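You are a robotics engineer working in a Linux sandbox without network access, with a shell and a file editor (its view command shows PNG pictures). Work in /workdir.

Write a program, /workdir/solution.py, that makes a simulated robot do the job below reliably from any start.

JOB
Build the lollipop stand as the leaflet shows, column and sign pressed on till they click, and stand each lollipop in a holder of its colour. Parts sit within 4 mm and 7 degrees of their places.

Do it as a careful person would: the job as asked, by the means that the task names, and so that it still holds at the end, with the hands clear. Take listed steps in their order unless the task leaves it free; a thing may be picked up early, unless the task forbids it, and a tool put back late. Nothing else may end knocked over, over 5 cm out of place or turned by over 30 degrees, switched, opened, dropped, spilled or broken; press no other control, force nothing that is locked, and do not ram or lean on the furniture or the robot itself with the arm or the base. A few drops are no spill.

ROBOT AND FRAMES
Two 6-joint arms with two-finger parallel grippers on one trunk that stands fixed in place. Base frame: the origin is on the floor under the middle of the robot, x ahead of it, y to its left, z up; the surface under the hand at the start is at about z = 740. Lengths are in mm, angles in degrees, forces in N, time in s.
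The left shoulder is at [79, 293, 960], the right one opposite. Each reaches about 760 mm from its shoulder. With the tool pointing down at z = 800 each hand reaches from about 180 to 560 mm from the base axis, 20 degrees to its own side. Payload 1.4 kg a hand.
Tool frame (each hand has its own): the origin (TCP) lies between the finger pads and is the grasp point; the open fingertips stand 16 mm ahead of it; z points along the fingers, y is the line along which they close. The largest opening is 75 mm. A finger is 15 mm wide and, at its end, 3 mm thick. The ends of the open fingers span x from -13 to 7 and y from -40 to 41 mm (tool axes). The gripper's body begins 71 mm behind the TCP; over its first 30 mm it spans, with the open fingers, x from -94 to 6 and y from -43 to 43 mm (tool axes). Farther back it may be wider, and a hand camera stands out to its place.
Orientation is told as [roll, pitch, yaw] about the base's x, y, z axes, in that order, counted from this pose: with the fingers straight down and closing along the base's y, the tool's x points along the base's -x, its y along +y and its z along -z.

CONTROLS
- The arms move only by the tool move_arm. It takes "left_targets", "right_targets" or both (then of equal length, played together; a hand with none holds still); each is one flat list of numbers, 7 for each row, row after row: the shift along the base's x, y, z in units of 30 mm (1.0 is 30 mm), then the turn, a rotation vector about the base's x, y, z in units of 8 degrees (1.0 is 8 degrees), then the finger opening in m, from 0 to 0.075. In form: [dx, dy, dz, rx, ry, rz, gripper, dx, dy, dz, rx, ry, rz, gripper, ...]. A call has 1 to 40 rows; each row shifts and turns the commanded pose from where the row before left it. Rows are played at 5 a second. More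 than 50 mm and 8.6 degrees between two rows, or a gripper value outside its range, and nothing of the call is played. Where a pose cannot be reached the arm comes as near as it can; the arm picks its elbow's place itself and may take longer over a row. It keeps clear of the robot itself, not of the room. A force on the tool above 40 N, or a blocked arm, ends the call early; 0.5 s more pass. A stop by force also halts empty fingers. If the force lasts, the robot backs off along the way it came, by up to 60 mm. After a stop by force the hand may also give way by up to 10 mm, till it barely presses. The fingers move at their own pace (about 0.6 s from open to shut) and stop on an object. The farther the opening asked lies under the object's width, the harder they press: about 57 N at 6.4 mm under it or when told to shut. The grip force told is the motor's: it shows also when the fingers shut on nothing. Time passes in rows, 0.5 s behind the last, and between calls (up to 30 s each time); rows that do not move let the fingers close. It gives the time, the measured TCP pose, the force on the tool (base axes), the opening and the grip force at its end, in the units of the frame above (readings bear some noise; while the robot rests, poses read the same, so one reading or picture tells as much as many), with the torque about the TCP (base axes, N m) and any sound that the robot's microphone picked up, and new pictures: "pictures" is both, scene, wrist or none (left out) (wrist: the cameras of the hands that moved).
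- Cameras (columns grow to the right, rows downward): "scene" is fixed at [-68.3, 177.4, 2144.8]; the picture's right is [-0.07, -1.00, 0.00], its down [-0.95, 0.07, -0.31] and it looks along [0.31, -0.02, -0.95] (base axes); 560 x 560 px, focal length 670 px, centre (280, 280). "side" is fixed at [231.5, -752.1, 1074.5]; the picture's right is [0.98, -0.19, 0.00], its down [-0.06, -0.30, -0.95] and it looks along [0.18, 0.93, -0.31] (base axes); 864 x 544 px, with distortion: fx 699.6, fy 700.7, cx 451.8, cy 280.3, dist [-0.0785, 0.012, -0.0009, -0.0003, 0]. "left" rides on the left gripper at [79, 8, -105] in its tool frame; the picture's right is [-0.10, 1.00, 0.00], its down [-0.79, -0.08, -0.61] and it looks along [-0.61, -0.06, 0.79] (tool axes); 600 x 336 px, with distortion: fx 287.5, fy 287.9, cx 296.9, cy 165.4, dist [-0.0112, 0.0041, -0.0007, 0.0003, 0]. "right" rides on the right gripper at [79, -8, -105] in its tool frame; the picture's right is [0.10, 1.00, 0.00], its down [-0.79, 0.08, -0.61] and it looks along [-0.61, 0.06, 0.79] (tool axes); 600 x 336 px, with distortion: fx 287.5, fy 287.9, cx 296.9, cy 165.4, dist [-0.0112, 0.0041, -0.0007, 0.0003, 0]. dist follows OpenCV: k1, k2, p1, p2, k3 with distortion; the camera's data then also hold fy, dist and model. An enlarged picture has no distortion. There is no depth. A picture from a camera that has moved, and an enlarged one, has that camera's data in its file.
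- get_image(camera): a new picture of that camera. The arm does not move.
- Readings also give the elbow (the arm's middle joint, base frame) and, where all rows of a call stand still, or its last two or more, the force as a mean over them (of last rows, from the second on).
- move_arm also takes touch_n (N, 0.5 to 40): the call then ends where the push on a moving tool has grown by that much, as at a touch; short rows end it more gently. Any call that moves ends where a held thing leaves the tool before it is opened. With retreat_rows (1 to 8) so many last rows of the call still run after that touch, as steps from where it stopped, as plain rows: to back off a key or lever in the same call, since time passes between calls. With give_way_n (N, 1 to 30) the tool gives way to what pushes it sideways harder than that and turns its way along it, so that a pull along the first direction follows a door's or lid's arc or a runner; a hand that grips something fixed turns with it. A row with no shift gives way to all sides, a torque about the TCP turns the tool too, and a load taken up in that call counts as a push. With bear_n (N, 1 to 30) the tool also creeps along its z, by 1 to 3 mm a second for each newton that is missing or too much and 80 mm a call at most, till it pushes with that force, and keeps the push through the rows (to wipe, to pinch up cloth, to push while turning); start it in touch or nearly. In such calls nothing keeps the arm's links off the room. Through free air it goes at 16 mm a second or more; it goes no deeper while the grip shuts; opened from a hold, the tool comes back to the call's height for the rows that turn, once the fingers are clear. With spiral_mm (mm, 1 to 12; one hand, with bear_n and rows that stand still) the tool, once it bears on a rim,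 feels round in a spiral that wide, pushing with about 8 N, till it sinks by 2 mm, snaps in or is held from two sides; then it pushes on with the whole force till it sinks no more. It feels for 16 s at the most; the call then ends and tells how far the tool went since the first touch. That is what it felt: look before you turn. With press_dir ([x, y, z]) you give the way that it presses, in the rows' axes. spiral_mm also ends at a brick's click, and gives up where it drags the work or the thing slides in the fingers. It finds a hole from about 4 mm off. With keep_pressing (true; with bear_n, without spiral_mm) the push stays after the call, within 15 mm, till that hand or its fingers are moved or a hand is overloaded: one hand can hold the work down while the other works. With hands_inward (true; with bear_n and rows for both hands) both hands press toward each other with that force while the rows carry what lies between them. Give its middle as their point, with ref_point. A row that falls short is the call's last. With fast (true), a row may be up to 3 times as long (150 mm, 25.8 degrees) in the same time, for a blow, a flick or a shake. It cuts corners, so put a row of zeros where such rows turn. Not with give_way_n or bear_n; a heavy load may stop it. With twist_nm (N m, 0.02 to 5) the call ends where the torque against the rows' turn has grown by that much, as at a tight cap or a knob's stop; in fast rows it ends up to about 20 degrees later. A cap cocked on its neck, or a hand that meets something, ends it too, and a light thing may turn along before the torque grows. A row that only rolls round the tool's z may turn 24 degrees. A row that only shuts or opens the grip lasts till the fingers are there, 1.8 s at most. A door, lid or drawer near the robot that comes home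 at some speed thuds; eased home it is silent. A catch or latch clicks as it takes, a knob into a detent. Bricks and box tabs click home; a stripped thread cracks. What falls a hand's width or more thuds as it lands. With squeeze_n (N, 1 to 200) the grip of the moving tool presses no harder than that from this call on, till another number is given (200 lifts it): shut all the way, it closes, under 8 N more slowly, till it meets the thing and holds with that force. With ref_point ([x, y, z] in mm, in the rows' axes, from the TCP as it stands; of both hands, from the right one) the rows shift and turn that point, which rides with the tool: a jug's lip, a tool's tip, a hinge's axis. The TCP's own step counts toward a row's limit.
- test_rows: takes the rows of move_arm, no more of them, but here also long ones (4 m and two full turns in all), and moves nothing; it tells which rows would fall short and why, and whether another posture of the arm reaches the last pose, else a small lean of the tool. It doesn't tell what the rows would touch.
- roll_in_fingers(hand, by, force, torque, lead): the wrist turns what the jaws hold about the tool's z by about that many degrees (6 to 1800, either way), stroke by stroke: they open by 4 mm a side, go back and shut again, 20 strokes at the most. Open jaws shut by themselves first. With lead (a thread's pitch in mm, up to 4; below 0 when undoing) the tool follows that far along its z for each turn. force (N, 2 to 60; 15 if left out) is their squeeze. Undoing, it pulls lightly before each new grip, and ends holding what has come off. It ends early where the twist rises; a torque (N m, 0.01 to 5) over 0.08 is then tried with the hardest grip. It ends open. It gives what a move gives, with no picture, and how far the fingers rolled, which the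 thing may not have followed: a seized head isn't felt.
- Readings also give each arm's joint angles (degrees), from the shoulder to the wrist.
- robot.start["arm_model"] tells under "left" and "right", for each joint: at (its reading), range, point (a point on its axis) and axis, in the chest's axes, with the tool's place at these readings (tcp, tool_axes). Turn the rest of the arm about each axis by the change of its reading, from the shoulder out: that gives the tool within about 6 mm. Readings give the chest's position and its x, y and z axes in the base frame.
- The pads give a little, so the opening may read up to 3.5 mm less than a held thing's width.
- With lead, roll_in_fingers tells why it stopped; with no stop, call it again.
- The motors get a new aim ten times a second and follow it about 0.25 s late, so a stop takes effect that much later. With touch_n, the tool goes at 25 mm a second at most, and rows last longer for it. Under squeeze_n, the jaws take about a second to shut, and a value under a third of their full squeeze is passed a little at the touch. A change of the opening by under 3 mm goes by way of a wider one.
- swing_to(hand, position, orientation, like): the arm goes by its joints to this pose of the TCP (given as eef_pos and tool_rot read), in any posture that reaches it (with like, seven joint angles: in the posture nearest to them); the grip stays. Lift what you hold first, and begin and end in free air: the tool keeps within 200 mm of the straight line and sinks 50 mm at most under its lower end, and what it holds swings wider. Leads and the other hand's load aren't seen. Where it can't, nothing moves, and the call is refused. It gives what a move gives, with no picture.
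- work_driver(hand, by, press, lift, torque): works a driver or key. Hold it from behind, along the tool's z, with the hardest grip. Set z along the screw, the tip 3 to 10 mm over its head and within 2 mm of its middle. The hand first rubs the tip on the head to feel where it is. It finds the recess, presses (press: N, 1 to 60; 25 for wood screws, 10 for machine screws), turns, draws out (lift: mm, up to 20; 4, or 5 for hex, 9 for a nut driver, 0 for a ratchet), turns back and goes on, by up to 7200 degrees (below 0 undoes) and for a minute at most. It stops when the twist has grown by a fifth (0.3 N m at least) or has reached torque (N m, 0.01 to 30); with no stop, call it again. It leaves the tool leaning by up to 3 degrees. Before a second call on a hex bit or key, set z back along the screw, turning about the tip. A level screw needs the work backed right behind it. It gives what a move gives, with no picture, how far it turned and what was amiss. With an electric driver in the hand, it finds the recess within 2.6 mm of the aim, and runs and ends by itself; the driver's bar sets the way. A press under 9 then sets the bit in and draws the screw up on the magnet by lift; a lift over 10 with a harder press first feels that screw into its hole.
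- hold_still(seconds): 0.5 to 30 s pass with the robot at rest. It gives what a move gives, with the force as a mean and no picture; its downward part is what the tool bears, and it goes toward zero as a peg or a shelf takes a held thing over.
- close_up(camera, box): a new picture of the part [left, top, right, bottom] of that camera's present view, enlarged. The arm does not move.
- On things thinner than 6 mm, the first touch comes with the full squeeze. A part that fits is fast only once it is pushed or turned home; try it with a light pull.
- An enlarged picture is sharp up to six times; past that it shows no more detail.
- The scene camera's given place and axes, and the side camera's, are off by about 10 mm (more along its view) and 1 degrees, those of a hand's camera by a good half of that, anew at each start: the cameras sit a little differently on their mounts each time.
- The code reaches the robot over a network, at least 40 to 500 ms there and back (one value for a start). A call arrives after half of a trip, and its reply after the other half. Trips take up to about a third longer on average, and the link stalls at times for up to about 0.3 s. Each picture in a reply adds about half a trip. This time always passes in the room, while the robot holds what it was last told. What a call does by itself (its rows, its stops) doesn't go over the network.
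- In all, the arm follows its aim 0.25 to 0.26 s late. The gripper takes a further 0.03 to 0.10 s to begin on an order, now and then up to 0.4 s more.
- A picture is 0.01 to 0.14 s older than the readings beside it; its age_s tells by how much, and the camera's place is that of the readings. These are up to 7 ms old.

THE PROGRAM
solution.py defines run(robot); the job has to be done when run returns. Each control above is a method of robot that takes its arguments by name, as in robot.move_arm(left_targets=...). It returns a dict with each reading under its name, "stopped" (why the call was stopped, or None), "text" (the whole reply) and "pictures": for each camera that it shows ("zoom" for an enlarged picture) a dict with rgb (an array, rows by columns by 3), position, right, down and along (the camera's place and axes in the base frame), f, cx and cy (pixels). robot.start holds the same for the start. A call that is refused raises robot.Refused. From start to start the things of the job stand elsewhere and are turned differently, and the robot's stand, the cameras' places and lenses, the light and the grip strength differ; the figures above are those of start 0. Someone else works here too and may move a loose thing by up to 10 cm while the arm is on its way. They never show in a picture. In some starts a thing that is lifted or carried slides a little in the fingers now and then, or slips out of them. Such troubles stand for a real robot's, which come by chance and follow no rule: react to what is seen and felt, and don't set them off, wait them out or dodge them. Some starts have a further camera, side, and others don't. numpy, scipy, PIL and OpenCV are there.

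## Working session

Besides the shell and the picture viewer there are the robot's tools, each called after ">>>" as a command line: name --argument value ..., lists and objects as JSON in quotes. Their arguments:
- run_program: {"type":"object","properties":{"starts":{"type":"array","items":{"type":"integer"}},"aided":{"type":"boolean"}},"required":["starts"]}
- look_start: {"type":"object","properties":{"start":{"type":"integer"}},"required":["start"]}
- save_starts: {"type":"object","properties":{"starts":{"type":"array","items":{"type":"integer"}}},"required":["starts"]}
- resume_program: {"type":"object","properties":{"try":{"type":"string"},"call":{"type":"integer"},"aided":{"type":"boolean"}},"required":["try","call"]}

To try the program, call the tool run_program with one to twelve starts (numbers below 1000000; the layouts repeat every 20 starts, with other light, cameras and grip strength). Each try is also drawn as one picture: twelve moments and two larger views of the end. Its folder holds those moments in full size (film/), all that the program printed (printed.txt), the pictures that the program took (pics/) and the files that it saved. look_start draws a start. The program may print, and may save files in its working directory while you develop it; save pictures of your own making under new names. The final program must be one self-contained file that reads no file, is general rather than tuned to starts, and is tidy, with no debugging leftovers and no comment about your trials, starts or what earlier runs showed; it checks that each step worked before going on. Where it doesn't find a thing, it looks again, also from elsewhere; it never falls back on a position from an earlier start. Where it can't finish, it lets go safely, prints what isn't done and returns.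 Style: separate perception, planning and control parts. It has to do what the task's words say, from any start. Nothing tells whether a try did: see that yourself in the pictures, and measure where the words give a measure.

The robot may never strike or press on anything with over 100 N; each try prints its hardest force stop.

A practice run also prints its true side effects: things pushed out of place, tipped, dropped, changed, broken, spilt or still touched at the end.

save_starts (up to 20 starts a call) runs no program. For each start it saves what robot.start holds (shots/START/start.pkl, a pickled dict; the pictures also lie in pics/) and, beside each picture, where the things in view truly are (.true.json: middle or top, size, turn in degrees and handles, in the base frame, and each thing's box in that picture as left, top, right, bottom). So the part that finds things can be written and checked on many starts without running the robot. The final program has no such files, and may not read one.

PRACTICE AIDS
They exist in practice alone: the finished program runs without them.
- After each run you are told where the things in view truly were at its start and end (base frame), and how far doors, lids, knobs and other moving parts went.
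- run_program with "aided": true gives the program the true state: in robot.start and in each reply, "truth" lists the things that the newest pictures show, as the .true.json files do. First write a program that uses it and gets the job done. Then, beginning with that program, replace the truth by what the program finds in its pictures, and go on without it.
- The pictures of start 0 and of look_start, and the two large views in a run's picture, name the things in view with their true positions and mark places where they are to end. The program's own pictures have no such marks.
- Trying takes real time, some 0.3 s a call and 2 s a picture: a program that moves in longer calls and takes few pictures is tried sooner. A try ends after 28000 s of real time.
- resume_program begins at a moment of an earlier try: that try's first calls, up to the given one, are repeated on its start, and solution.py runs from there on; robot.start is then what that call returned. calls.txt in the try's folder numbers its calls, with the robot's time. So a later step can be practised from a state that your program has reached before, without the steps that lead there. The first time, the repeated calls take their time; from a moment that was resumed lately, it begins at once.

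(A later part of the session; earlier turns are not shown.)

```bash
cd /workdir && wc -l dev/parts/*.py && cat dev/build.sh && cat dev/main.py && cat dev/rec.py
```

```text
   416 dev/parts/10_geometry.py
   507 dev/parts/20_perception.py
    93 dev/parts/25_calibration.py
   309 dev/parts/28_world.py
   440 dev/parts/30_planning.py
   175 dev/parts/40_control.py
   367 dev/parts/50_job.py
  2307 total
#!/bin/bash
# usage: build.sh [extra.py|lib]  -> solution.py (dev build with recorder); always refreshes dev/lib.py
cd /workdir; cat dev/parts/*.py dev/rec.py > dev/lib.py
if [ "$1" = lib ]; then exit 0; fi
cat dev/lib.py "$@" > solution.py
def run(robot):
    R=Recorder(robot);t0=_tm.time();job=Job(R)
    job.PATIENCE=3
    try: job.build()
    except Exception: _tb.print_exc(file=__import__('sys').stdout);trace_log('!SETBACK','CRASH')
    R.save()
    sb=[(n,a[0][:60]) for t,n,a in _TRACE if t=='!SETBACK']
    print('remaining',len(job.world.remaining()),'setbacks',sb,'real',int(_tm.time()-t0))

# ---- dev only ----
import pickle as _pk, time as _tm, traceback as _tb
np.set_printoptions(precision=2, suppress=True, linewidth=220)
_TRACE = []
def trace_log(tag, *a):
    a = tuple((x.kind, x.pose.copy()) if isinstance(x, Thing) else str(x) if isinstance(x, Exception) else x for x in a)
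    _TRACE.append((tag, len(_REC.log) if _REC else 0, a))
    if tag.startswith('!'): print(len(_REC.log) if _REC else 0, tag[1:], *[np.round(x, 2) if isinstance(x, (float, np.ndarray)) else x for x in a], file=_OUT or __import__('sys').stdout, flush=True)
_OUT = None
_REC = None
def _pack(r):
    r = dict(r)
    if r.get('pictures'):
        r['pictures'] = {k: {**p, 'rgb': cv2.imencode('.png', p['rgb'])[1]} for k, p in r['pictures'].items()}
    return r
class Recorder:
    def __init__(s, robot):
        global _REC, _OUT; _REC = s; _OUT = open('trace.txt', 'w')
        s.robot = robot; s.start = robot.start; s.Refused = robot.Refused; s.log = []; s.first = _pack(robot.start)
    def __getattr__(s, name):
        def call(**kw):
            try: r = getattr(s.robot, name)(**kw)
            except s.Refused as e:
                s.log.append((name, kw, {'refused': str(e)})); raise
            s.log.append((name, kw, _pack(r))); return r
        return call
    def save(s):
        _pk.dump(dict(start=s.first, log=s.log, trace=_TRACE), open('log.pkl', 'wb'))
```

```bash
cd /workdir && cat dev/parts/10_geometry.py
```

```text
"""Build the lollipop stand in the order of the leaflet.

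The file has five parts: geometry and models, perception, planning, control, and the job.
Lengths are in mm and angles in degrees. A pose is a 4 x 4 matrix in the base frame, and
poses and joint angles are true ones (as calibrated by the hand cameras) unless called "read".
"""
import itertools
from collections import Counter, namedtuple

import cv2
import numpy as np
from scipy.ndimage import gaussian_filter1d, maximum_filter
from scipy.optimize import least_squares, linear_sum_assignment
from scipy.sparse.csgraph import dijkstra
from scipy.spatial import ConvexHull
from scipy.spatial.distance import cdist
from scipy.spatial.transform import Rotation

SIDES = ("left", "right")


class Setback(Exception):
    """A step did not go as planned; the job looks again and repeats it."""


# ======================================================================================
# Geometry and models
# ======================================================================================

def rotation(vector):
    return Rotation.from_rotvec(vector, degrees=True).as_matrix()


def rotation_vector(matrix):
    return Rotation.from_matrix(matrix).as_rotvec(degrees=True)


def pose(matrix=None, position=(0, 0, 0)):
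    result = np.eye(4)
    if matrix is not None:
        result[:3, :3] = matrix
    result[:3, 3] = position
    return result


def shift(*position):
    return pose(None, position)


def turn(axis, angle):
    """Pose (or array of poses) turned about the axis "x", "y" or "z"."""
    i, j = {"x": (1, 2), "y": (2, 0), "z": (0, 1)}[axis]
    angle = np.radians(angle)
    result = np.tile(np.eye(4), np.shape(angle) + (1, 1))
    result[..., i, i] = result[..., j, j] = np.cos(angle)
    result[..., j, i] = np.sin(angle)
    result[..., i, j] = -np.sin(angle)
    return result


def inverse(poses):
    return np.linalg.inv(poses)


def apply(poses, points):
    """Points (3 or n x 3) taken through one pose, or n x 3 points through many poses."""
    moved = np.asarray(points, float) @ np.swapaxes(poses[..., :3, :3], -1, -2)
    return moved + (poses[:3, 3] if poses.ndim == 2 else poses[..., None, :3, 3])


def nudged(start, change):
    """A pose shifted by change[:3] and turned by change[3:], both in its own axes."""
    return start @ pose(rotation(change[3:6]), change[:3])


def difference(start, end):
    """The change that nudges start into end."""
    between = inverse(start) @ end
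    return np.r_[between[:3, 3], rotation_vector(between[:3, :3])]


def unit(vectors):
    return vectors / np.linalg.norm(vectors, axis=-1, keepdims=True)


def bearing(vector):
    return np.degrees(np.arctan2(vector[1], vector[0]))


def angle_between(a, b):
    return np.degrees(np.arccos(np.clip(unit(np.asarray(a)) @ unit(np.asarray(b)), -1, 1)))


def wrapped(angle, period=360):
    return (angle + period / 2) % period - period / 2


def swung(start, axis):
    """The pose turned the shortest way, about its origin, till its z lies along axis."""
    normal = np.cross(start[:3, 2], axis)
    size = np.linalg.norm(normal)
    swing = normal / size * angle_between(start[:3, 2], axis) if size > 1e-9 else np.zeros(3)
    return pose(rotation(swing) @ start[:3, :3], start[:3, 3])


def nearest_turn(square, like):
    """The pose of a square thing, turned by quarter turns about its z to come nearest to another."""
    turns = square @ turn("z", np.arange(0, 360, 90))
    return turns[(turns[:, :3, 0] @ like[:3, 0]).argmax()]


def lifted(place, height):
    return shift(0, 0, height) @ place


UP = np.array([0.0, 0.0, 1.0])
TOOL_DOWN = pose(np.diag([-1.0, 1.0, -1.0]))


def tool_pose(position, azimuth=0.0, tilt=0.0):
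    """The tool pointing down, then tilted to point toward the azimuth."""
    return shift(*position) @ turn("z", azimuth) @ turn("y", -tilt) @ TOOL_DOWN


# ---- The arms ------------------------------------------------------------------------

class Kinematics:
    """One arm. Its joints are yaw, three pitches, wrist yaw and roll; at zero it points ahead."""

    AXES = "zyyyzx"
    LINKS = ((0, 0, 0), (20, 0, 0), (0, 0, 264), (245, 0, 60), (74, 0, 0), (0, 0, 0))
    TOOL = pose([[0, 0, 1], [0, 1, 0], [-1, 0, 0]], (166.3, 0, -44))
    MASSES = ((1, (0, 0, 132), 1.5), (2, (122, 0, 40), 1.0), (3, (50, 0, 10), 0.5),
              (4, (10, 0, 0), 0.4), (5, (80, 0, 0), 0.7))
    HIGH = np.array([148, 118, 85, 88, 88, 118.0])
    LOW = -np.array([148, 88, 88, 88, 88, 118.0])

    def __init__(self, side):
        self.outward = 1 if side == "left" else -1
        self.root = np.array([60, 300 * self.outward, 960.0])

    def frames(self, joints):
        """Frames of the six joints and of the tool, for one posture or many."""
        joints = np.asarray(joints, float)
        frames, frame = [], shift(*self.root)
        for k, (axis, link) in enumerate(zip(self.AXES, self.LINKS)):
            frame = frame @ shift(*link) @ turn(axis, joints[..., k])
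            frames.append(frame)
        return frames + [frame @ self.TOOL]

    def forward(self, joints):
        return self.frames(joints)[-1]

    def solve(self, poses):
        """Joint angles for tool poses, and by how many degrees they keep within the arm's range."""
        flange = poses @ inverse(self.TOOL)
        wrist = flange[..., :3, 3] - self.root
        yaw = np.degrees(np.arctan2(wrist[..., 1], wrist[..., 0]))
        axes = turn("z", -yaw) @ flange
        pitch = np.arctan2(-axes[..., 2, 0], axes[..., 0, 0])
        wrist_yaw = np.degrees(np.arcsin(np.clip(axes[..., 1, 0], -1, 1)))
        roll = np.degrees(np.arctan2(-axes[..., 1, 2], axes[..., 1, 1]))
        out = np.hypot(wrist[..., 0], wrist[..., 1]) - 20 - 74 * np.cos(pitch)
        up = wrist[..., 2] + 74 * np.sin(pitch)
        upper, fore, reach = 264, np.hypot(245, 60), np.hypot(out, up)
        cosine = (upper ** 2 + reach ** 2 - fore ** 2) / (2 * upper * reach)
        lift = np.arctan2(up, out) + np.arccos(np.clip(cosine, -1, 1))
        slope = np.arctan2(up - upper * np.sin(lift), out - upper * np.cos(lift))
        shoulder = 90 - np.degrees(lift)
        forearm = np.degrees(np.arctan2(60, 245) - slope)
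        joints = np.stack([yaw, shoulder, forearm - shoulder, np.degrees(pitch) - forearm,
                           wrist_yaw, roll], axis=-1)
        room = np.minimum(joints - self.LOW, self.HIGH - joints).min(axis=-1)
        return joints, np.minimum(room, (upper + fore - 3 - reach) / 2)

    def joint_lines(self, joints):
        """Direction of each joint's axis, and a point on it."""
        frames = self.frames(joints)
        directions = [frame[:3, "xyz".index(axis)] for frame, axis in zip(frames, self.AXES)]
        return np.array(directions), np.array([frame[:3, 3] for frame in frames[:6]])

    def gravity_torques(self, joints):
        frames = self.frames(joints)
        torques = np.zeros(np.shape(joints))
        for link, centre, mass in self.MASSES:
            place = (frames[link] @ np.r_[centre, 1.0])[..., :3]
            for k in range(1, link + 1):
                moment = np.cross(place - frames[k][..., :3, 3], [0, 0, -0.00981 * mass])
                torques[..., k] += (moment * frames[k][..., :3, "xyz".index(self.AXES[k])]).sum(-1)
        return torques


ARMS = {side: Kinematics(side) for side in SIDES}


# ---- Shapes --------------------------------------------------------------------------

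class Solid:
    """A convex piece of a thing: its corners, bounding planes and colour.

    shown(points, eye), if given, tells which outline points are crisp in a picture.
    """

    def __init__(self, points, colour=None, coarse=None, shown=None):
        self.points = np.asarray(points, float)
        self.colour = colour
        self.shown = shown
        hull = ConvexHull(self.points if coarse is None else coarse)
        self.planes = np.unique(hull.equations.round(3), axis=0)
        self.low, self.high = self.points.min(0), self.points.max(0)
        self.centre = (self.low + self.high) / 2
        self.radius = np.linalg.norm(self.points - self.centre, axis=1).max()

    def distance(self, points):
        """A lower bound on how far points lie outside; negative inside."""
        off_box = np.linalg.norm(points - np.clip(points, self.low, self.high), axis=1)
        off_planes = (points @ self.planes[:, :3].T + self.planes[:, 3]).max(axis=1)
        return np.where(off_box > 0, np.maximum(off_box, off_planes), off_planes)

    def hides(self, points, eye):
        """Whether the solid lies between each point and the eye."""
        rays = eye - points
        lengths = np.linalg.norm(rays, axis=1)
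        heights = points @ self.planes[:, :3].T + self.planes[:, 3]
        rates = (rays / lengths[:, None]) @ self.planes[:, :3].T
        crossings = -heights / np.where(np.abs(rates) < 1e-9, 1e-9, rates)
        enter = np.where(rates < -1e-9, crossings, 1.0).max(axis=1)
        leave = np.where(rates >= -1e-9, crossings, np.inf).min(axis=1)
        return np.maximum(enter, 1.0) < np.minimum(leave, lengths)


def rings(profile, corners, centre=(0, 0), phase=0):
    angles = np.radians(phase + np.arange(corners) * 360 / corners)
    return np.array([[centre[0] + r * np.cos(a), centre[1] + r * np.sin(a), z]
                     for r, z in profile for a in angles])


def round_solid(profile, colour, centre=(0, 0), corners=48, shown=None):
    """A solid of revolution from (radius, height) pairs."""
    stride = max(1, len(profile) // 7)
    coarse = rings(profile[:-1:stride] + profile[-1:], 16, centre)
    return Solid(rings(profile, corners, centre), colour, coarse, shown)


def square_solid(profile, colour):
    """A square solid from (half width, height) pairs."""
    return Solid(rings([(half * np.sqrt(2), z) for half, z in profile], 4, phase=45), colour)


def box_solid(xs, ys, zs):
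    return Solid(list(itertools.product(xs, ys, zs)))


def disc_profile(radius, bottom, top, fillet):
    angles = np.radians([0, 30, 60, 90])
    return [(radius, bottom)] + [(radius - fillet * (1 - np.cos(a)), top - fillet * (1 - np.sin(a)))
                                 for a in angles]


def post_solid(bottom):
    top = bottom + POST_HEIGHT
    return square_solid([(11, bottom), (11, top - 3.3), (8.8, top)], "white")


def far_rim(points, eye):
    return (points[:, :2] * (eye[:2] - points[:, :2])).sum(axis=1) < 0


def tier_solids(radius, holders):
    solids = [round_solid(disc_profile(radius, 0, TIER_DISC, 2.2), "white", corners=96, shown=far_rim),
              square_solid([(17, TIER_DISC), (17, TIER_HEIGHT)], "white")]
    return solids + [round_solid([(7.55, TIER_DISC), (7.55, TIER_HEIGHT)], colour, centre, 32)
                     for colour, centre in holders]


def lollipop_solids(colour):
    """The origin is the middle of the ball, and the stick points along -z."""
    latitudes = np.radians(np.arange(-87, 88, 6))
    ball = [(WRAPPER_RADIUS * np.cos(a), WRAPPER_RADIUS * np.sin(a)) for a in latitudes]
    stick = [(STICK_RADIUS - 0.7, -STICK_REACH), (STICK_RADIUS, 0.7 - STICK_REACH), (STICK_RADIUS, -12)]
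    return [round_solid(ball, colour, shown=lambda points, eye: points[:, 2] > -3),
            round_solid(stick, "white", corners=16, shown=lambda points, eye: points[:, 2] < -27),
            round_solid([(4, -22), (9, -9)], None, corners=16)]


def ring_of_holders(radius, colours):
    return [(colour, (radius * np.cos(np.pi * k / 4), radius * np.sin(np.pi * k / 4)))
            for k, colour in enumerate(colours * 4) if colour]


TABLE_HEIGHT = 740.0
BASE_HEIGHT, POST_HEIGHT, COLUMN_BODY = 16.0, 42.0, 90.0
TIER_DISC, TIER_HEIGHT, HOLDER_DEPTH = 6.0, 24.0, 18.0
BALL_RADIUS, WRAPPER_RADIUS, BAND_HALF_WIDTH = 12.5, 13.65, 2.2
STICK_RADIUS, STICK_REACH = 1.9, 80.5
LOLLIPOPS = ("red", "green", "purple")
STEPS = ("large tier", "column", "red", "green", "small tier", "purple", "sign")
PARTS = ("large tier", "column", "small tier", "sign")
HOLDERS = {"large tier": ring_of_holders(73, ["red", "green"]),
           "small tier": ring_of_holders(40, [None, "purple"])}
SEAT_HEIGHTS = {"large tier": BASE_HEIGHT,
                "column": BASE_HEIGHT + TIER_HEIGHT,
                "small tier": BASE_HEIGHT + TIER_HEIGHT + COLUMN_BODY,
                "sign": BASE_HEIGHT + 2 * TIER_HEIGHT + COLUMN_BODY}
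SOLIDS = {
    "base": [round_solid([(78, 0), (78, 10), (77.1, 11.4), (75, 12), (20, BASE_HEIGHT)], "dark", corners=96,
                         shown=lambda points, eye: points[:, 2] > 1),
             post_solid(BASE_HEIGHT)],
    "large tier": tier_solids(85, HOLDERS["large tier"]),
    "small tier": tier_solids(52, HOLDERS["small tier"]),
    "column": [square_solid([(17, 0), (17, COLUMN_BODY)], "yellow"), post_solid(COLUMN_BODY)],
    "sign": [square_solid([(17, 0), (17, 25)], "red"),
             round_solid([(9, 25), (9, 84)], "red", corners=32),
             round_solid(disc_profile(23, 84, 124, 2.2), "printed")],
    **{colour: lollipop_solids(colour) for colour in LOLLIPOPS},
}


class Thing:
    """A thing of some kind (a key of SOLIDS) at a pose that may be off by doubt.

    pixel is where the scene camera showed it, as long as only that camera has seen it;
    sightings counts the hand cameras' views that agree on it as a landmark of the calibration.
    """

    def __init__(self, kind, place, solids=None, doubt=0.0):
        self.kind = kind
        self.pose = place
        self.solids = solids or SOLIDS[kind]
        self.doubt = doubt
        self.pixel = None
        self.sightings = 0

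    @property
    def position(self):
        return self.pose[:3, 3]

    @property
    def middle(self):
        return apply(self.pose, (0, 0, 62 if self.kind in ("column", "sign") else 0 if self.kind in LOLLIPOPS else 12))

    def hides(self, points, eye, skip=None):
        back = inverse(self.pose)
        points, eye = apply(back, points), apply(back, eye)
        hidden = np.zeros(len(points), bool)
        rays = unit(eye - points)
        for solid in self.solids:
            near = np.linalg.norm(np.cross(solid.centre - points, rays), axis=1) < solid.radius
            if solid is not skip and near.any():
                hidden[near] |= solid.hides(points[near], eye)
        return hidden

    def distance(self, points, radii, within):
        """How far spheres keep off the thing; distances over `within` are not told apart."""
        points = apply(inverse(self.pose), points)
        result = np.full(len(points), float(within))
        extent = max(np.linalg.norm(solid.centre) + solid.radius for solid in self.solids)
        close = np.flatnonzero(np.linalg.norm(points, axis=1) - radii < extent + within)
        for solid in self.solids if len(close) else ():
            near = close[np.linalg.norm(points[close] - solid.centre, axis=1) - radii[close] < solid.radius + within]
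            result[near] = np.minimum(result[near], solid.distance(points[near]) - radii[near])
        return result


def finger_thickness(z):
    return np.interp(z, [-52, -14, 16], [22, 8, 3])


def finger_solid(outline):
    """A piece of the finger on the +y side, its pad at y = 0, from (x, z) corners."""
    return Solid([(x, y, z) for x, z in outline for y in (0, finger_thickness(z))])


FINGER = [finger_solid([(6.5, 16), (-5, 16), (-36, -14), (6.5, -14)]),
          finger_solid([(6.5, -14), (-36, -14), (-48, -26), (-48, -57), (6.5, -57)]),
          finger_solid([(-48, -26), (-92, -46), (-92, -57), (-48, -57)])]
PALM = [box_solid((-94, 7), (-43, 43), (-88, -57))]
FINGERTIP = np.array([5.5, 1.5, 15.5])


def hand_things(tool, opening):
    """The fingers and the palm, as things that can hide others from a camera."""
    mirror = pose(np.diag([1.0, -1.0, 1.0]))
    finger = shift(0, opening / 2, 0)
    return [Thing("finger", tool @ finger, FINGER), Thing("finger", tool @ mirror @ finger, FINGER),
            Thing("palm", tool, PALM)]


def resting_pose(kind, xy, heading, table, lying=False):
    """A thing at rest on the table; a lying one has its top toward the heading."""
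    place = shift(xy[0], xy[1], table) @ turn("z", heading)
    if kind in LOLLIPOPS:
        slope = np.degrees(np.arcsin((BALL_RADIUS - STICK_RADIUS) / STICK_REACH))
        return place @ shift(0, 0, BALL_RADIUS) @ turn("y", 90 - slope)
    if lying:
        slope = 4.1 if kind == "sign" else 0.0
        return place @ shift(-62, 0, 17) @ turn("y", 90 - slope)
    return place


def is_lying(thing):
    return thing.pose[2, 2] < 0.7


def heading_of(thing):
    return bearing(thing.pose[:3, 2] if is_lying(thing) else thing.pose[:3, 0])



def held_lollipop(ball, angle):
    """The pose, in the tool's axes, of a lollipop whose stick leans from z toward x by that angle."""
    return shift(*ball) @ turn("y", np.add(angle, 180))


def stick_angle(held):
    return np.degrees(np.arctan2(-held[0, 2], -held[2, 2]))
```

```bash
cd /workdir && cat dev/parts/50_job.py
```

```text
# ======================================================================================
# The job
# ======================================================================================

class Job:
    """Builds the stand step by step; after a setback it frees its hands, looks again and goes on."""

    PATIENCE = 10

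    def __init__(self, robot):
        self.robot, start = robot, robot.start
        self.calibration = Calibration({side: inverse(told_pose(start, side)) @ camera_pose(start["pictures"][side])
                                        for side in SIDES})
        self.world = World(self.calibration)
        self.eyes = Eyes(robot, self.world)
        self.planner = Planner(self.world)
        self.arms = {side: Arm(robot, side, self.calibration) for side in SIDES}
        for side, arm in self.arms.items():
            arm.partner = self.arms[other_side(side)]
        self.studied = set()
        self.overshoot = dict.fromkeys(SIDES, 1.0)

    # ---- Getting about

    def travel(self, arm, tool):
        space = Space(arm.body, self.world.obstacles(), (arm.partner.body, arm.partner.joints))
        arm.follow(route(space, arm.joints, arm.kinematics.solve(tool)[0]))

    def park(self, *arms):
        for arm in arms or self.arms.values():
            posture = parking_posture(arm.side)
            if np.abs(arm.joints - posture).max() > 8:
                self.travel(arm, arm.kinematics.forward(posture))

    def use(self, side):
        """The arm of that side, with the other one out of its way."""
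        self.park(self.arms[side].partner)
        return self.arms[side]

    def withdraw(self, arm, length=40):
        arm.slide(self.planner.way_in(arm.side, arm.pose, arm.gap, arm.load, length))

    def look_at(self, arm, thing, distance=220, **wishes):
        """Bring a hand's camera before a thing; False if it can't be seen by this arm."""
        marks = apply(thing.pose, [solid.centre for solid in thing.solids if solid.centre[2] > -30])
        but = thing if thing.kind != "base" else None
        view = self.planner.viewpoint(arm.side, thing.middle, arm.gap, distance, but=but,
                                      marks=marks if but else None, **wishes)
        if view.side:
            self.travel(arm, view.tool)
        return bool(view.side)

    # ---- Finding things

    def survey(self):
        """Look at the whole table from above, then with the hands for whatever is needed next and not found."""
        self.park()
        self.eyes.survey()
        for x, y in itertools.product((300, 520), (-420, -140, 180, 500)):
            if self.world.built and not {*self.world.remaining()[:1]} & {*self.world.missing()}:
                return
            self.scan(x, y)
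        if not self.world.built:
            raise Setback("the base was not found")

    def scan(self, x, y):
        arm = self.use(SIDES[y < 0])
        view = self.planner.viewpoint(arm.side, np.array([x, y, self.world.table]), arm.gap, 330)
        if view.side:
            self.travel(arm, view.tool)
            self.eyes.scan(arm, ((x - 170, x + 200), (y - 220, y + 260)))

    def calibrate(self, side):
        """Look at the nearest tier and at the base from several postures."""
        arm = self.use(side)
        tiers = sorted((thing for thing in self.world.loose if thing.kind in HOLDERS),
                       key=lambda thing: np.linalg.norm(thing.position - arm.kinematics.root))
        postures, seen = [], 0
        for thing, wanted in [*((tier, 4) for tier in tiers[:1]), (self.eyes.base, 2 if tiers else 4)]:
            agreeing = 0
            for _ in range(wanted + 3):
                if thing.kind == "base" and thing.sightings:
                    thing.pose = self.world.part("base").pose
                if agreeing < wanted and self.look_at(arm, thing, 230 if seen else 260, unlike=postures):
                    postures.append(arm.joints)
                    if self.eyes.measure(arm, thing, (120, 100, 60)[min(seen, 2)]):
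                        seen, agreeing = seen + 1, min(agreeing + 1, thing.sightings)
            if agreeing < 2:
                raise Setback(f"the {side} camera did not find the {thing.kind}")
        self.studied.add(side)

    # ---- Taking things and setting them down

    def take(self, thing, onward):
        """Pick a thing up; returns the arm, and whether its grasp serves to put the thing in its place."""
        grip = HANDLING[thing.kind]
        choice = self.planner.fetching(thing, onward)
        side = choice.side or SIDES[int(thing.position[1] < 0)]
        for _ in range(2):
            arm = self.use(side)
            arm.set_fingers((choice.width or 40) + FINGER_PLAY)
            near = arm.kinematics.solve(choice.tool)[0] if choice.side else None
            if not (self.look_at(arm, thing, 200 if thing.kind in LOLLIPOPS else 250, near=near)
                    and self.eyes.measure(arm, thing)):
                raise Setback(f"the {thing.kind} is not where it was")
            choice = self.planner.fetching(thing, onward)
            if choice.side is None:
                raise Setback(f"the {thing.kind} can't be grasped")
            if choice.side == side:
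                break
            side = choice.side
        arm = self.use(choice.side)
        arm.width = choice.width
        arm.set_fingers(choice.width + FINGER_PLAY)
        relative = inverse(thing.pose) @ choice.tool
        self.travel(arm, lifted(choice.tool, grip.lift))
        before = thing.pose
        if not self.eyes.measure(arm, thing, 15) or np.linalg.norm(thing.position - before[:3, 3]) > 9 \
                or abs(wrapped(bearing(thing.pose[:, 1]) - bearing(before[:, 1]), 90)) > 10:
            raise Setback(f"the {thing.kind} is not where it was")
        tool = (nearest_turn(thing.pose, before) if thing.kind in PARTS else thing.pose) @ relative
        arm.slide(lifted(tool, grip.lift - 8))
        arm.slide(lifted(tool, 1), 6)
        arm.settle(tool, 1.4)
        arm.set_fingers(0, grip.squeeze)
        trace_log("!closed", arm.gap, inverse(arm.pose) @ np.r_[thing.position, 1])
        if not arm.holds():
            raise Setback(f"the fingers missed the {thing.kind}")
        held = inverse(arm.pose) @ thing.pose
        held[1, 3] -= (held @ relative)[1, 3]
        self.world.loose.remove(thing)
        arm.load = Thing(thing.kind, held)
        arm.slide(lifted(tool, grip.lift + 8), 8)
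        self.check_grip(arm)
        return arm, choice.direct

    def check_grip(self, arm):
        if not arm.holds():
            raise Setback(f"the {arm.load.kind} slipped out of the fingers")

    def let_go(self, arm):
        arm.load = None
        arm.set_fingers(arm.width + 13)

    def set_down(self, arm, onward):
        """Put the load on a free spot of the table from which it can be taken on."""
        kind = arm.load.kind
        if kind in LOLLIPOPS:
            rest, angle = resting_pose(kind, (0, 0), 0, 0), stick_angle(arm.load.pose)
            reverse = angle < 0
            tilts = {int(np.clip((82 - abs(angle)) * (-1 if reverse else 1) + more, -25, 25)) for more in (0, 15)}
            heading = bearing(-arm.load.pose[:2, 2])
            grasps = [(rest, inverse(rest) @ grasp(rest[:3, 3], arm.load.position, heading, tilt, 2.0))
                      for tilt in tilts]
        else:
            self.eyes.check_load(arm)
            now = Thing(kind, arm.pose @ arm.load.pose)
            rests = [np.eye(4)]
            if is_lying(now):
                lying = resting_pose(kind, (0, 0), 0, 0, True)
                rests.append(nearest_turn(lying, turn("z", -heading_of(now)) @ now.pose))
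            grasps = [(rest, inverse(arm.load.pose)) for rest in rests]
        tool, rest = self.planner.resting_place(arm.side, kind, arm.width, grasps, onward)
        path = [lifted(tool, height) for height in (18, 12, 8, 5, 2.5, 0.5)]
        if kind in LOLLIPOPS:
            steep = np.degrees(np.arccos((tool @ arm.load.pose)[2, 2]))
            tip, away = apply(rest, (0, 0, -STICK_REACH)), unit(rest[:3, 2] * (1, 1, 0))
            arc = [tip + STICK_REACH * (np.sin(a) * away + np.cos(a) * UP) - rest[:3, 3]
                   for a in np.radians(np.arange(steep, 80, 5))]
            path = [shift(*offset) @ tool for offset in [*(o + 18 * UP for o in arc[:1]), *arc]] + path[2 * bool(arc):]
        self.travel(arm, lifted(path[0], 15))
        self.check_grip(arm)
        arm.sweep(path)
        self.let_go(arm)
        self.world.loose.append(Thing(kind, rest, doubt=2.0))
        self.withdraw(arm)

    # ---- The parts

    def seat_part(self, arm):
        """Bring a held part over its post, lower it on, and press the column and the sign till they click."""
        kind, world = arm.load.kind, self.world
        grip = HANDLING[kind]
        landmarks = {"large tier": [], "column": ["large tier"], "small tier": ["large tier"],
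                     "sign": ["small tier"]}[kind]
        arm.sounds.clear()
        self.eyes.check_load(arm)
        tool = self.planner.seating(arm.side, kind, arm.load.pose, arm.width).tool
        if tool is None:
            raise Setback(f"the {kind} can't be put in its place as it is held")
        hover = lifted(tool, grip.hover + 7)
        self.travel(arm, self.planner.way_in(arm.side, hover, arm.gap, arm.load, 20))
        self.check_grip(arm)
        self.eyes.check_load(arm, landmarks)

        def goal(height):
            return lifted(nearest_turn(world.seat(kind), arm.pose @ arm.load.pose), height) @ inverse(arm.load.pose)

        for offset in ((0, 0), (0, 0), (1.5, 0), (-1.5, 0), (0, 1.5), (0, -1.5)):
            arm.slide(goal(grip.hover + 7), 8)
            if not self.eyes.check_load(arm, landmarks):
                raise Setback(f"the {kind} is not seen in the fingers")
            foot = arm.load.position
            arm.settle(shift(*offset, 0) @ goal(grip.hover + 4), 0.9, foot)
            arm.slide(shift(*offset, 0) @ goal(grip.hover - 9), 2.5)
            trace_log("!engage", arm.miss(goal(grip.hover - 9), foot))
            if arm.miss(goal(grip.hover - 9), foot)[2] < 4.5:
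                break
        else:
            raise Setback(f"the {kind} does not go onto its post")
        arm.slide(goal(-1), 3)
        clicked = arm.clicked()
        trace_log("!lowered", arm.miss(goal(0), foot), clicked)
        for force in (5, 9, 14, 20, 26):
            if clicked or (kind in HOLDERS and arm.miss(goal(0), foot)[2] < 1.2):
                break
            arm.press(force, foot)
            clicked = arm.clicked()
            trace_log("!pressed", force, arm.miss(goal(0), foot), clicked, arm.reading[arm.side + "_wrist_force"])
        arm.press(0, foot)
        if not (clicked or (kind in HOLDERS and arm.miss(goal(0), foot)[2] < 4)):
            arm.slide(goal(grip.hover + 5), 4)
            raise Setback(f"the {kind} does not go home")
        self.calibration.anchor(kind, goal(0) @ arm.load.pose, (0.7, 0.7, 0.7, 0.4, 0.4, 2))
        world.built.append(kind)
        self.let_go(arm)
        self.withdraw(arm)
        if self.look_at(arm, world.part(kind), 220, near=arm.joints):
            trace_log("!seated", self.eyes.check_stand(arm, [kind]), difference(world.seat(kind), nearest_turn(world.part(kind).pose, world.seat(kind))))

    # ---- The lollipops

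    def push_stick(self, arm, start, end):
        """Sweep the other hand's shut fingers round the held ball, from one angle till they stand at the other."""
        helper, holding, ball = arm.partner, arm.pose, arm.load.position

        def pushers(angles, backs):
            return [pusher_poses(arm.side, holding, ball, angle, back) for angle in angles for back in backs]

        if np.linalg.norm(helper.miss(pushers([start], [55])[0])) > 25:
            self.travel(helper, pushers([start], [55])[0])
        aim, left, path = start, start - end + 4, pushers([start], [55, 40, 25, 10, 0, 0])
        for _ in range(6):
            helper.sweep(path + pushers(np.linspace(aim, aim - left, int(left / 6) + 2)[1:], [0]))
            touch = apply(inverse(arm.pose) @ helper.pose, PUSH_POINT) - ball
            aim, left, path = aim - left, np.degrees(np.arctan2(touch[0], touch[2])) - end, []
            trace_log("!push", aim, left)
            if left < 2 or aim - left < end - 35:
                break
        arm.load.pose = held_lollipop(ball, end + left)
        clear = end + left + 14
        helper.sweep(pushers(np.linspace(aim, clear, 6)[1:], [0]) + pushers([clear], [15, 35, 55]))

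    def swing_stick(self, arm, angle):
        """Turn the stick about the ball in the fingers to that angle, by pushing it with the other hand."""
        start = stick_angle(arm.load.pose) + 18
        station = self.planner.pivot_station(arm.side, arm.load, start, angle).tool
        if station is None:
            raise Setback("there is no room to turn the lollipop")
        self.travel(arm, station)
        arm.partner.set_fingers(0)
        for _ in range(3):
            self.check_grip(arm)
            self.push_stick(arm, start, angle - self.overshoot[arm.side])
            seen = self.eyes.check_load(arm, spread=14)
            excess = stick_angle(arm.load.pose) - angle if seen else 10
            self.overshoot[arm.side] = np.clip(self.overshoot[arm.side] + 0.7 * excess, -5, 20)
            trace_log("!swung", angle, excess)
            if excess < 4:
                break
            start = angle + excess + 16
        self.park(arm.partner)

    def stand_lollipop(self, arm, holder):
        """Bring a held lollipop's stick over its holder, lower it in, and let go."""
        kind, world, tier = arm.load.kind, self.world, holder[0]

        def insertion(*held):
            choice = self.planner.insertion(arm.side, holder, *held)
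            if choice.side is None:
                raise Setback(f"the {kind} lollipop can't be brought to its holder as it is held")
            return choice

        def raised(tool, height):
            return shift(*height * (tool @ arm.load.pose)[:3, 2]) @ tool

        self.swing_stick(arm, insertion().angle)
        self.travel(arm, lifted(raised(insertion(arm.load.pose).tool, HOLDER_DEPTH + 7), 2))
        for _ in range(10):
            self.check_grip(arm)
            seen = self.eyes.check_load(arm, [tier], 10)
            down, tip = insertion(arm.load.pose, arm.pose).tool, apply(arm.load.pose, (0, 0, -STICK_REACH))
            over, dipped = raised(down, HOLDER_DEPTH + 4), raised(down, HOLDER_DEPTH - 8)
            if seen and np.linalg.norm(arm.miss(over, tip)) < 5:
                arm.settle(over, 1.1, tip)
                arm.slide(dipped, 2.5)
                trace_log("!dip", arm.miss(dipped, tip))
                if arm.miss(dipped, tip)[2] < 3.5 and np.linalg.norm(arm.miss(dipped, tip)) < 6:
                    arm.slide(lifted(down, 1), 3.5)
                    trace_log("!down", arm.miss(down, tip))
                    if arm.miss(down, tip)[2] < 6 and self.eyes.in_holder(arm, holder):
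                        break
            arm.slide(raised(down, HOLDER_DEPTH + 5), 5)
        else:
            raise Setback(f"the {kind} lollipop does not go into its holder")
        self.let_go(arm)
        world.filled.append(holder)
        self.calibration.loosen(tier, (0.3, 0.3, 0.05, 0.05, 0.05, 0.6))
        self.withdraw(arm)
        if not self.eyes.stands(arm, holder):
            world.doubted.append(world.filled.pop())
            raise Setback(f"the {kind} lollipop does not stand in its holder")

    # ---- The whole

    def advance(self):
        """Put the next thing in its place, or at least bring it nearer."""
        kind = self.world.remaining()[0]
        if not any(thing.kind == kind for thing in self.world.loose):
            raise Setback(f"the {kind} was not found")
        if kind in LOLLIPOPS:
            thing, holder, onward = self.planner.next_lollipop(kind)
        else:
            thing = next(thing for thing in self.world.loose if thing.kind == kind)
            holder, onward = None, dict.fromkeys(SIDES, 0.0)
        trace_log("!==== next", kind, thing.position, holder, onward)
        arm, direct = self.take(thing, onward)
        if not direct:
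            self.set_down(arm, onward)
        elif holder:
            self.stand_lollipop(arm, holder)
        else:
            self.seat_part(arm)

    def free_hands(self):
        for arm in self.arms.values():
            if arm.load and not arm.holds():
                arm.load = None
            if not arm.load and Space(arm.body, self.world.obstacles()).clearance(arm.joints)[0] < 12:
                arm.set_fingers(max(arm.opening, min(arm.gap + 10, 75)))
                self.withdraw(arm)
        for arm in self.arms.values():
            if arm.load:
                self.set_down(self.use(arm.side), dict.fromkeys(SIDES, 0.0))

    def build(self):
        tries, unsure = Counter(), True
        while self.world.remaining():
            tries[len(self.world.remaining())] += 1
            if tries[len(self.world.remaining())] > self.PATIENCE:
                return
            try:
                if unsure:
                    self.free_hands()
                    self.survey()
                for side in sorted({*SIDES} - self.studied):
                    self.calibrate(side)
                self.advance()
                self.planner.attempt = 0
                self.park()
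                unsure = not self.eyes.unchanged()
            except (Setback, self.robot.Refused) as setback:
                trace_log("!SETBACK", setback)
                self.planner.attempt += 1
                unsure = True
```

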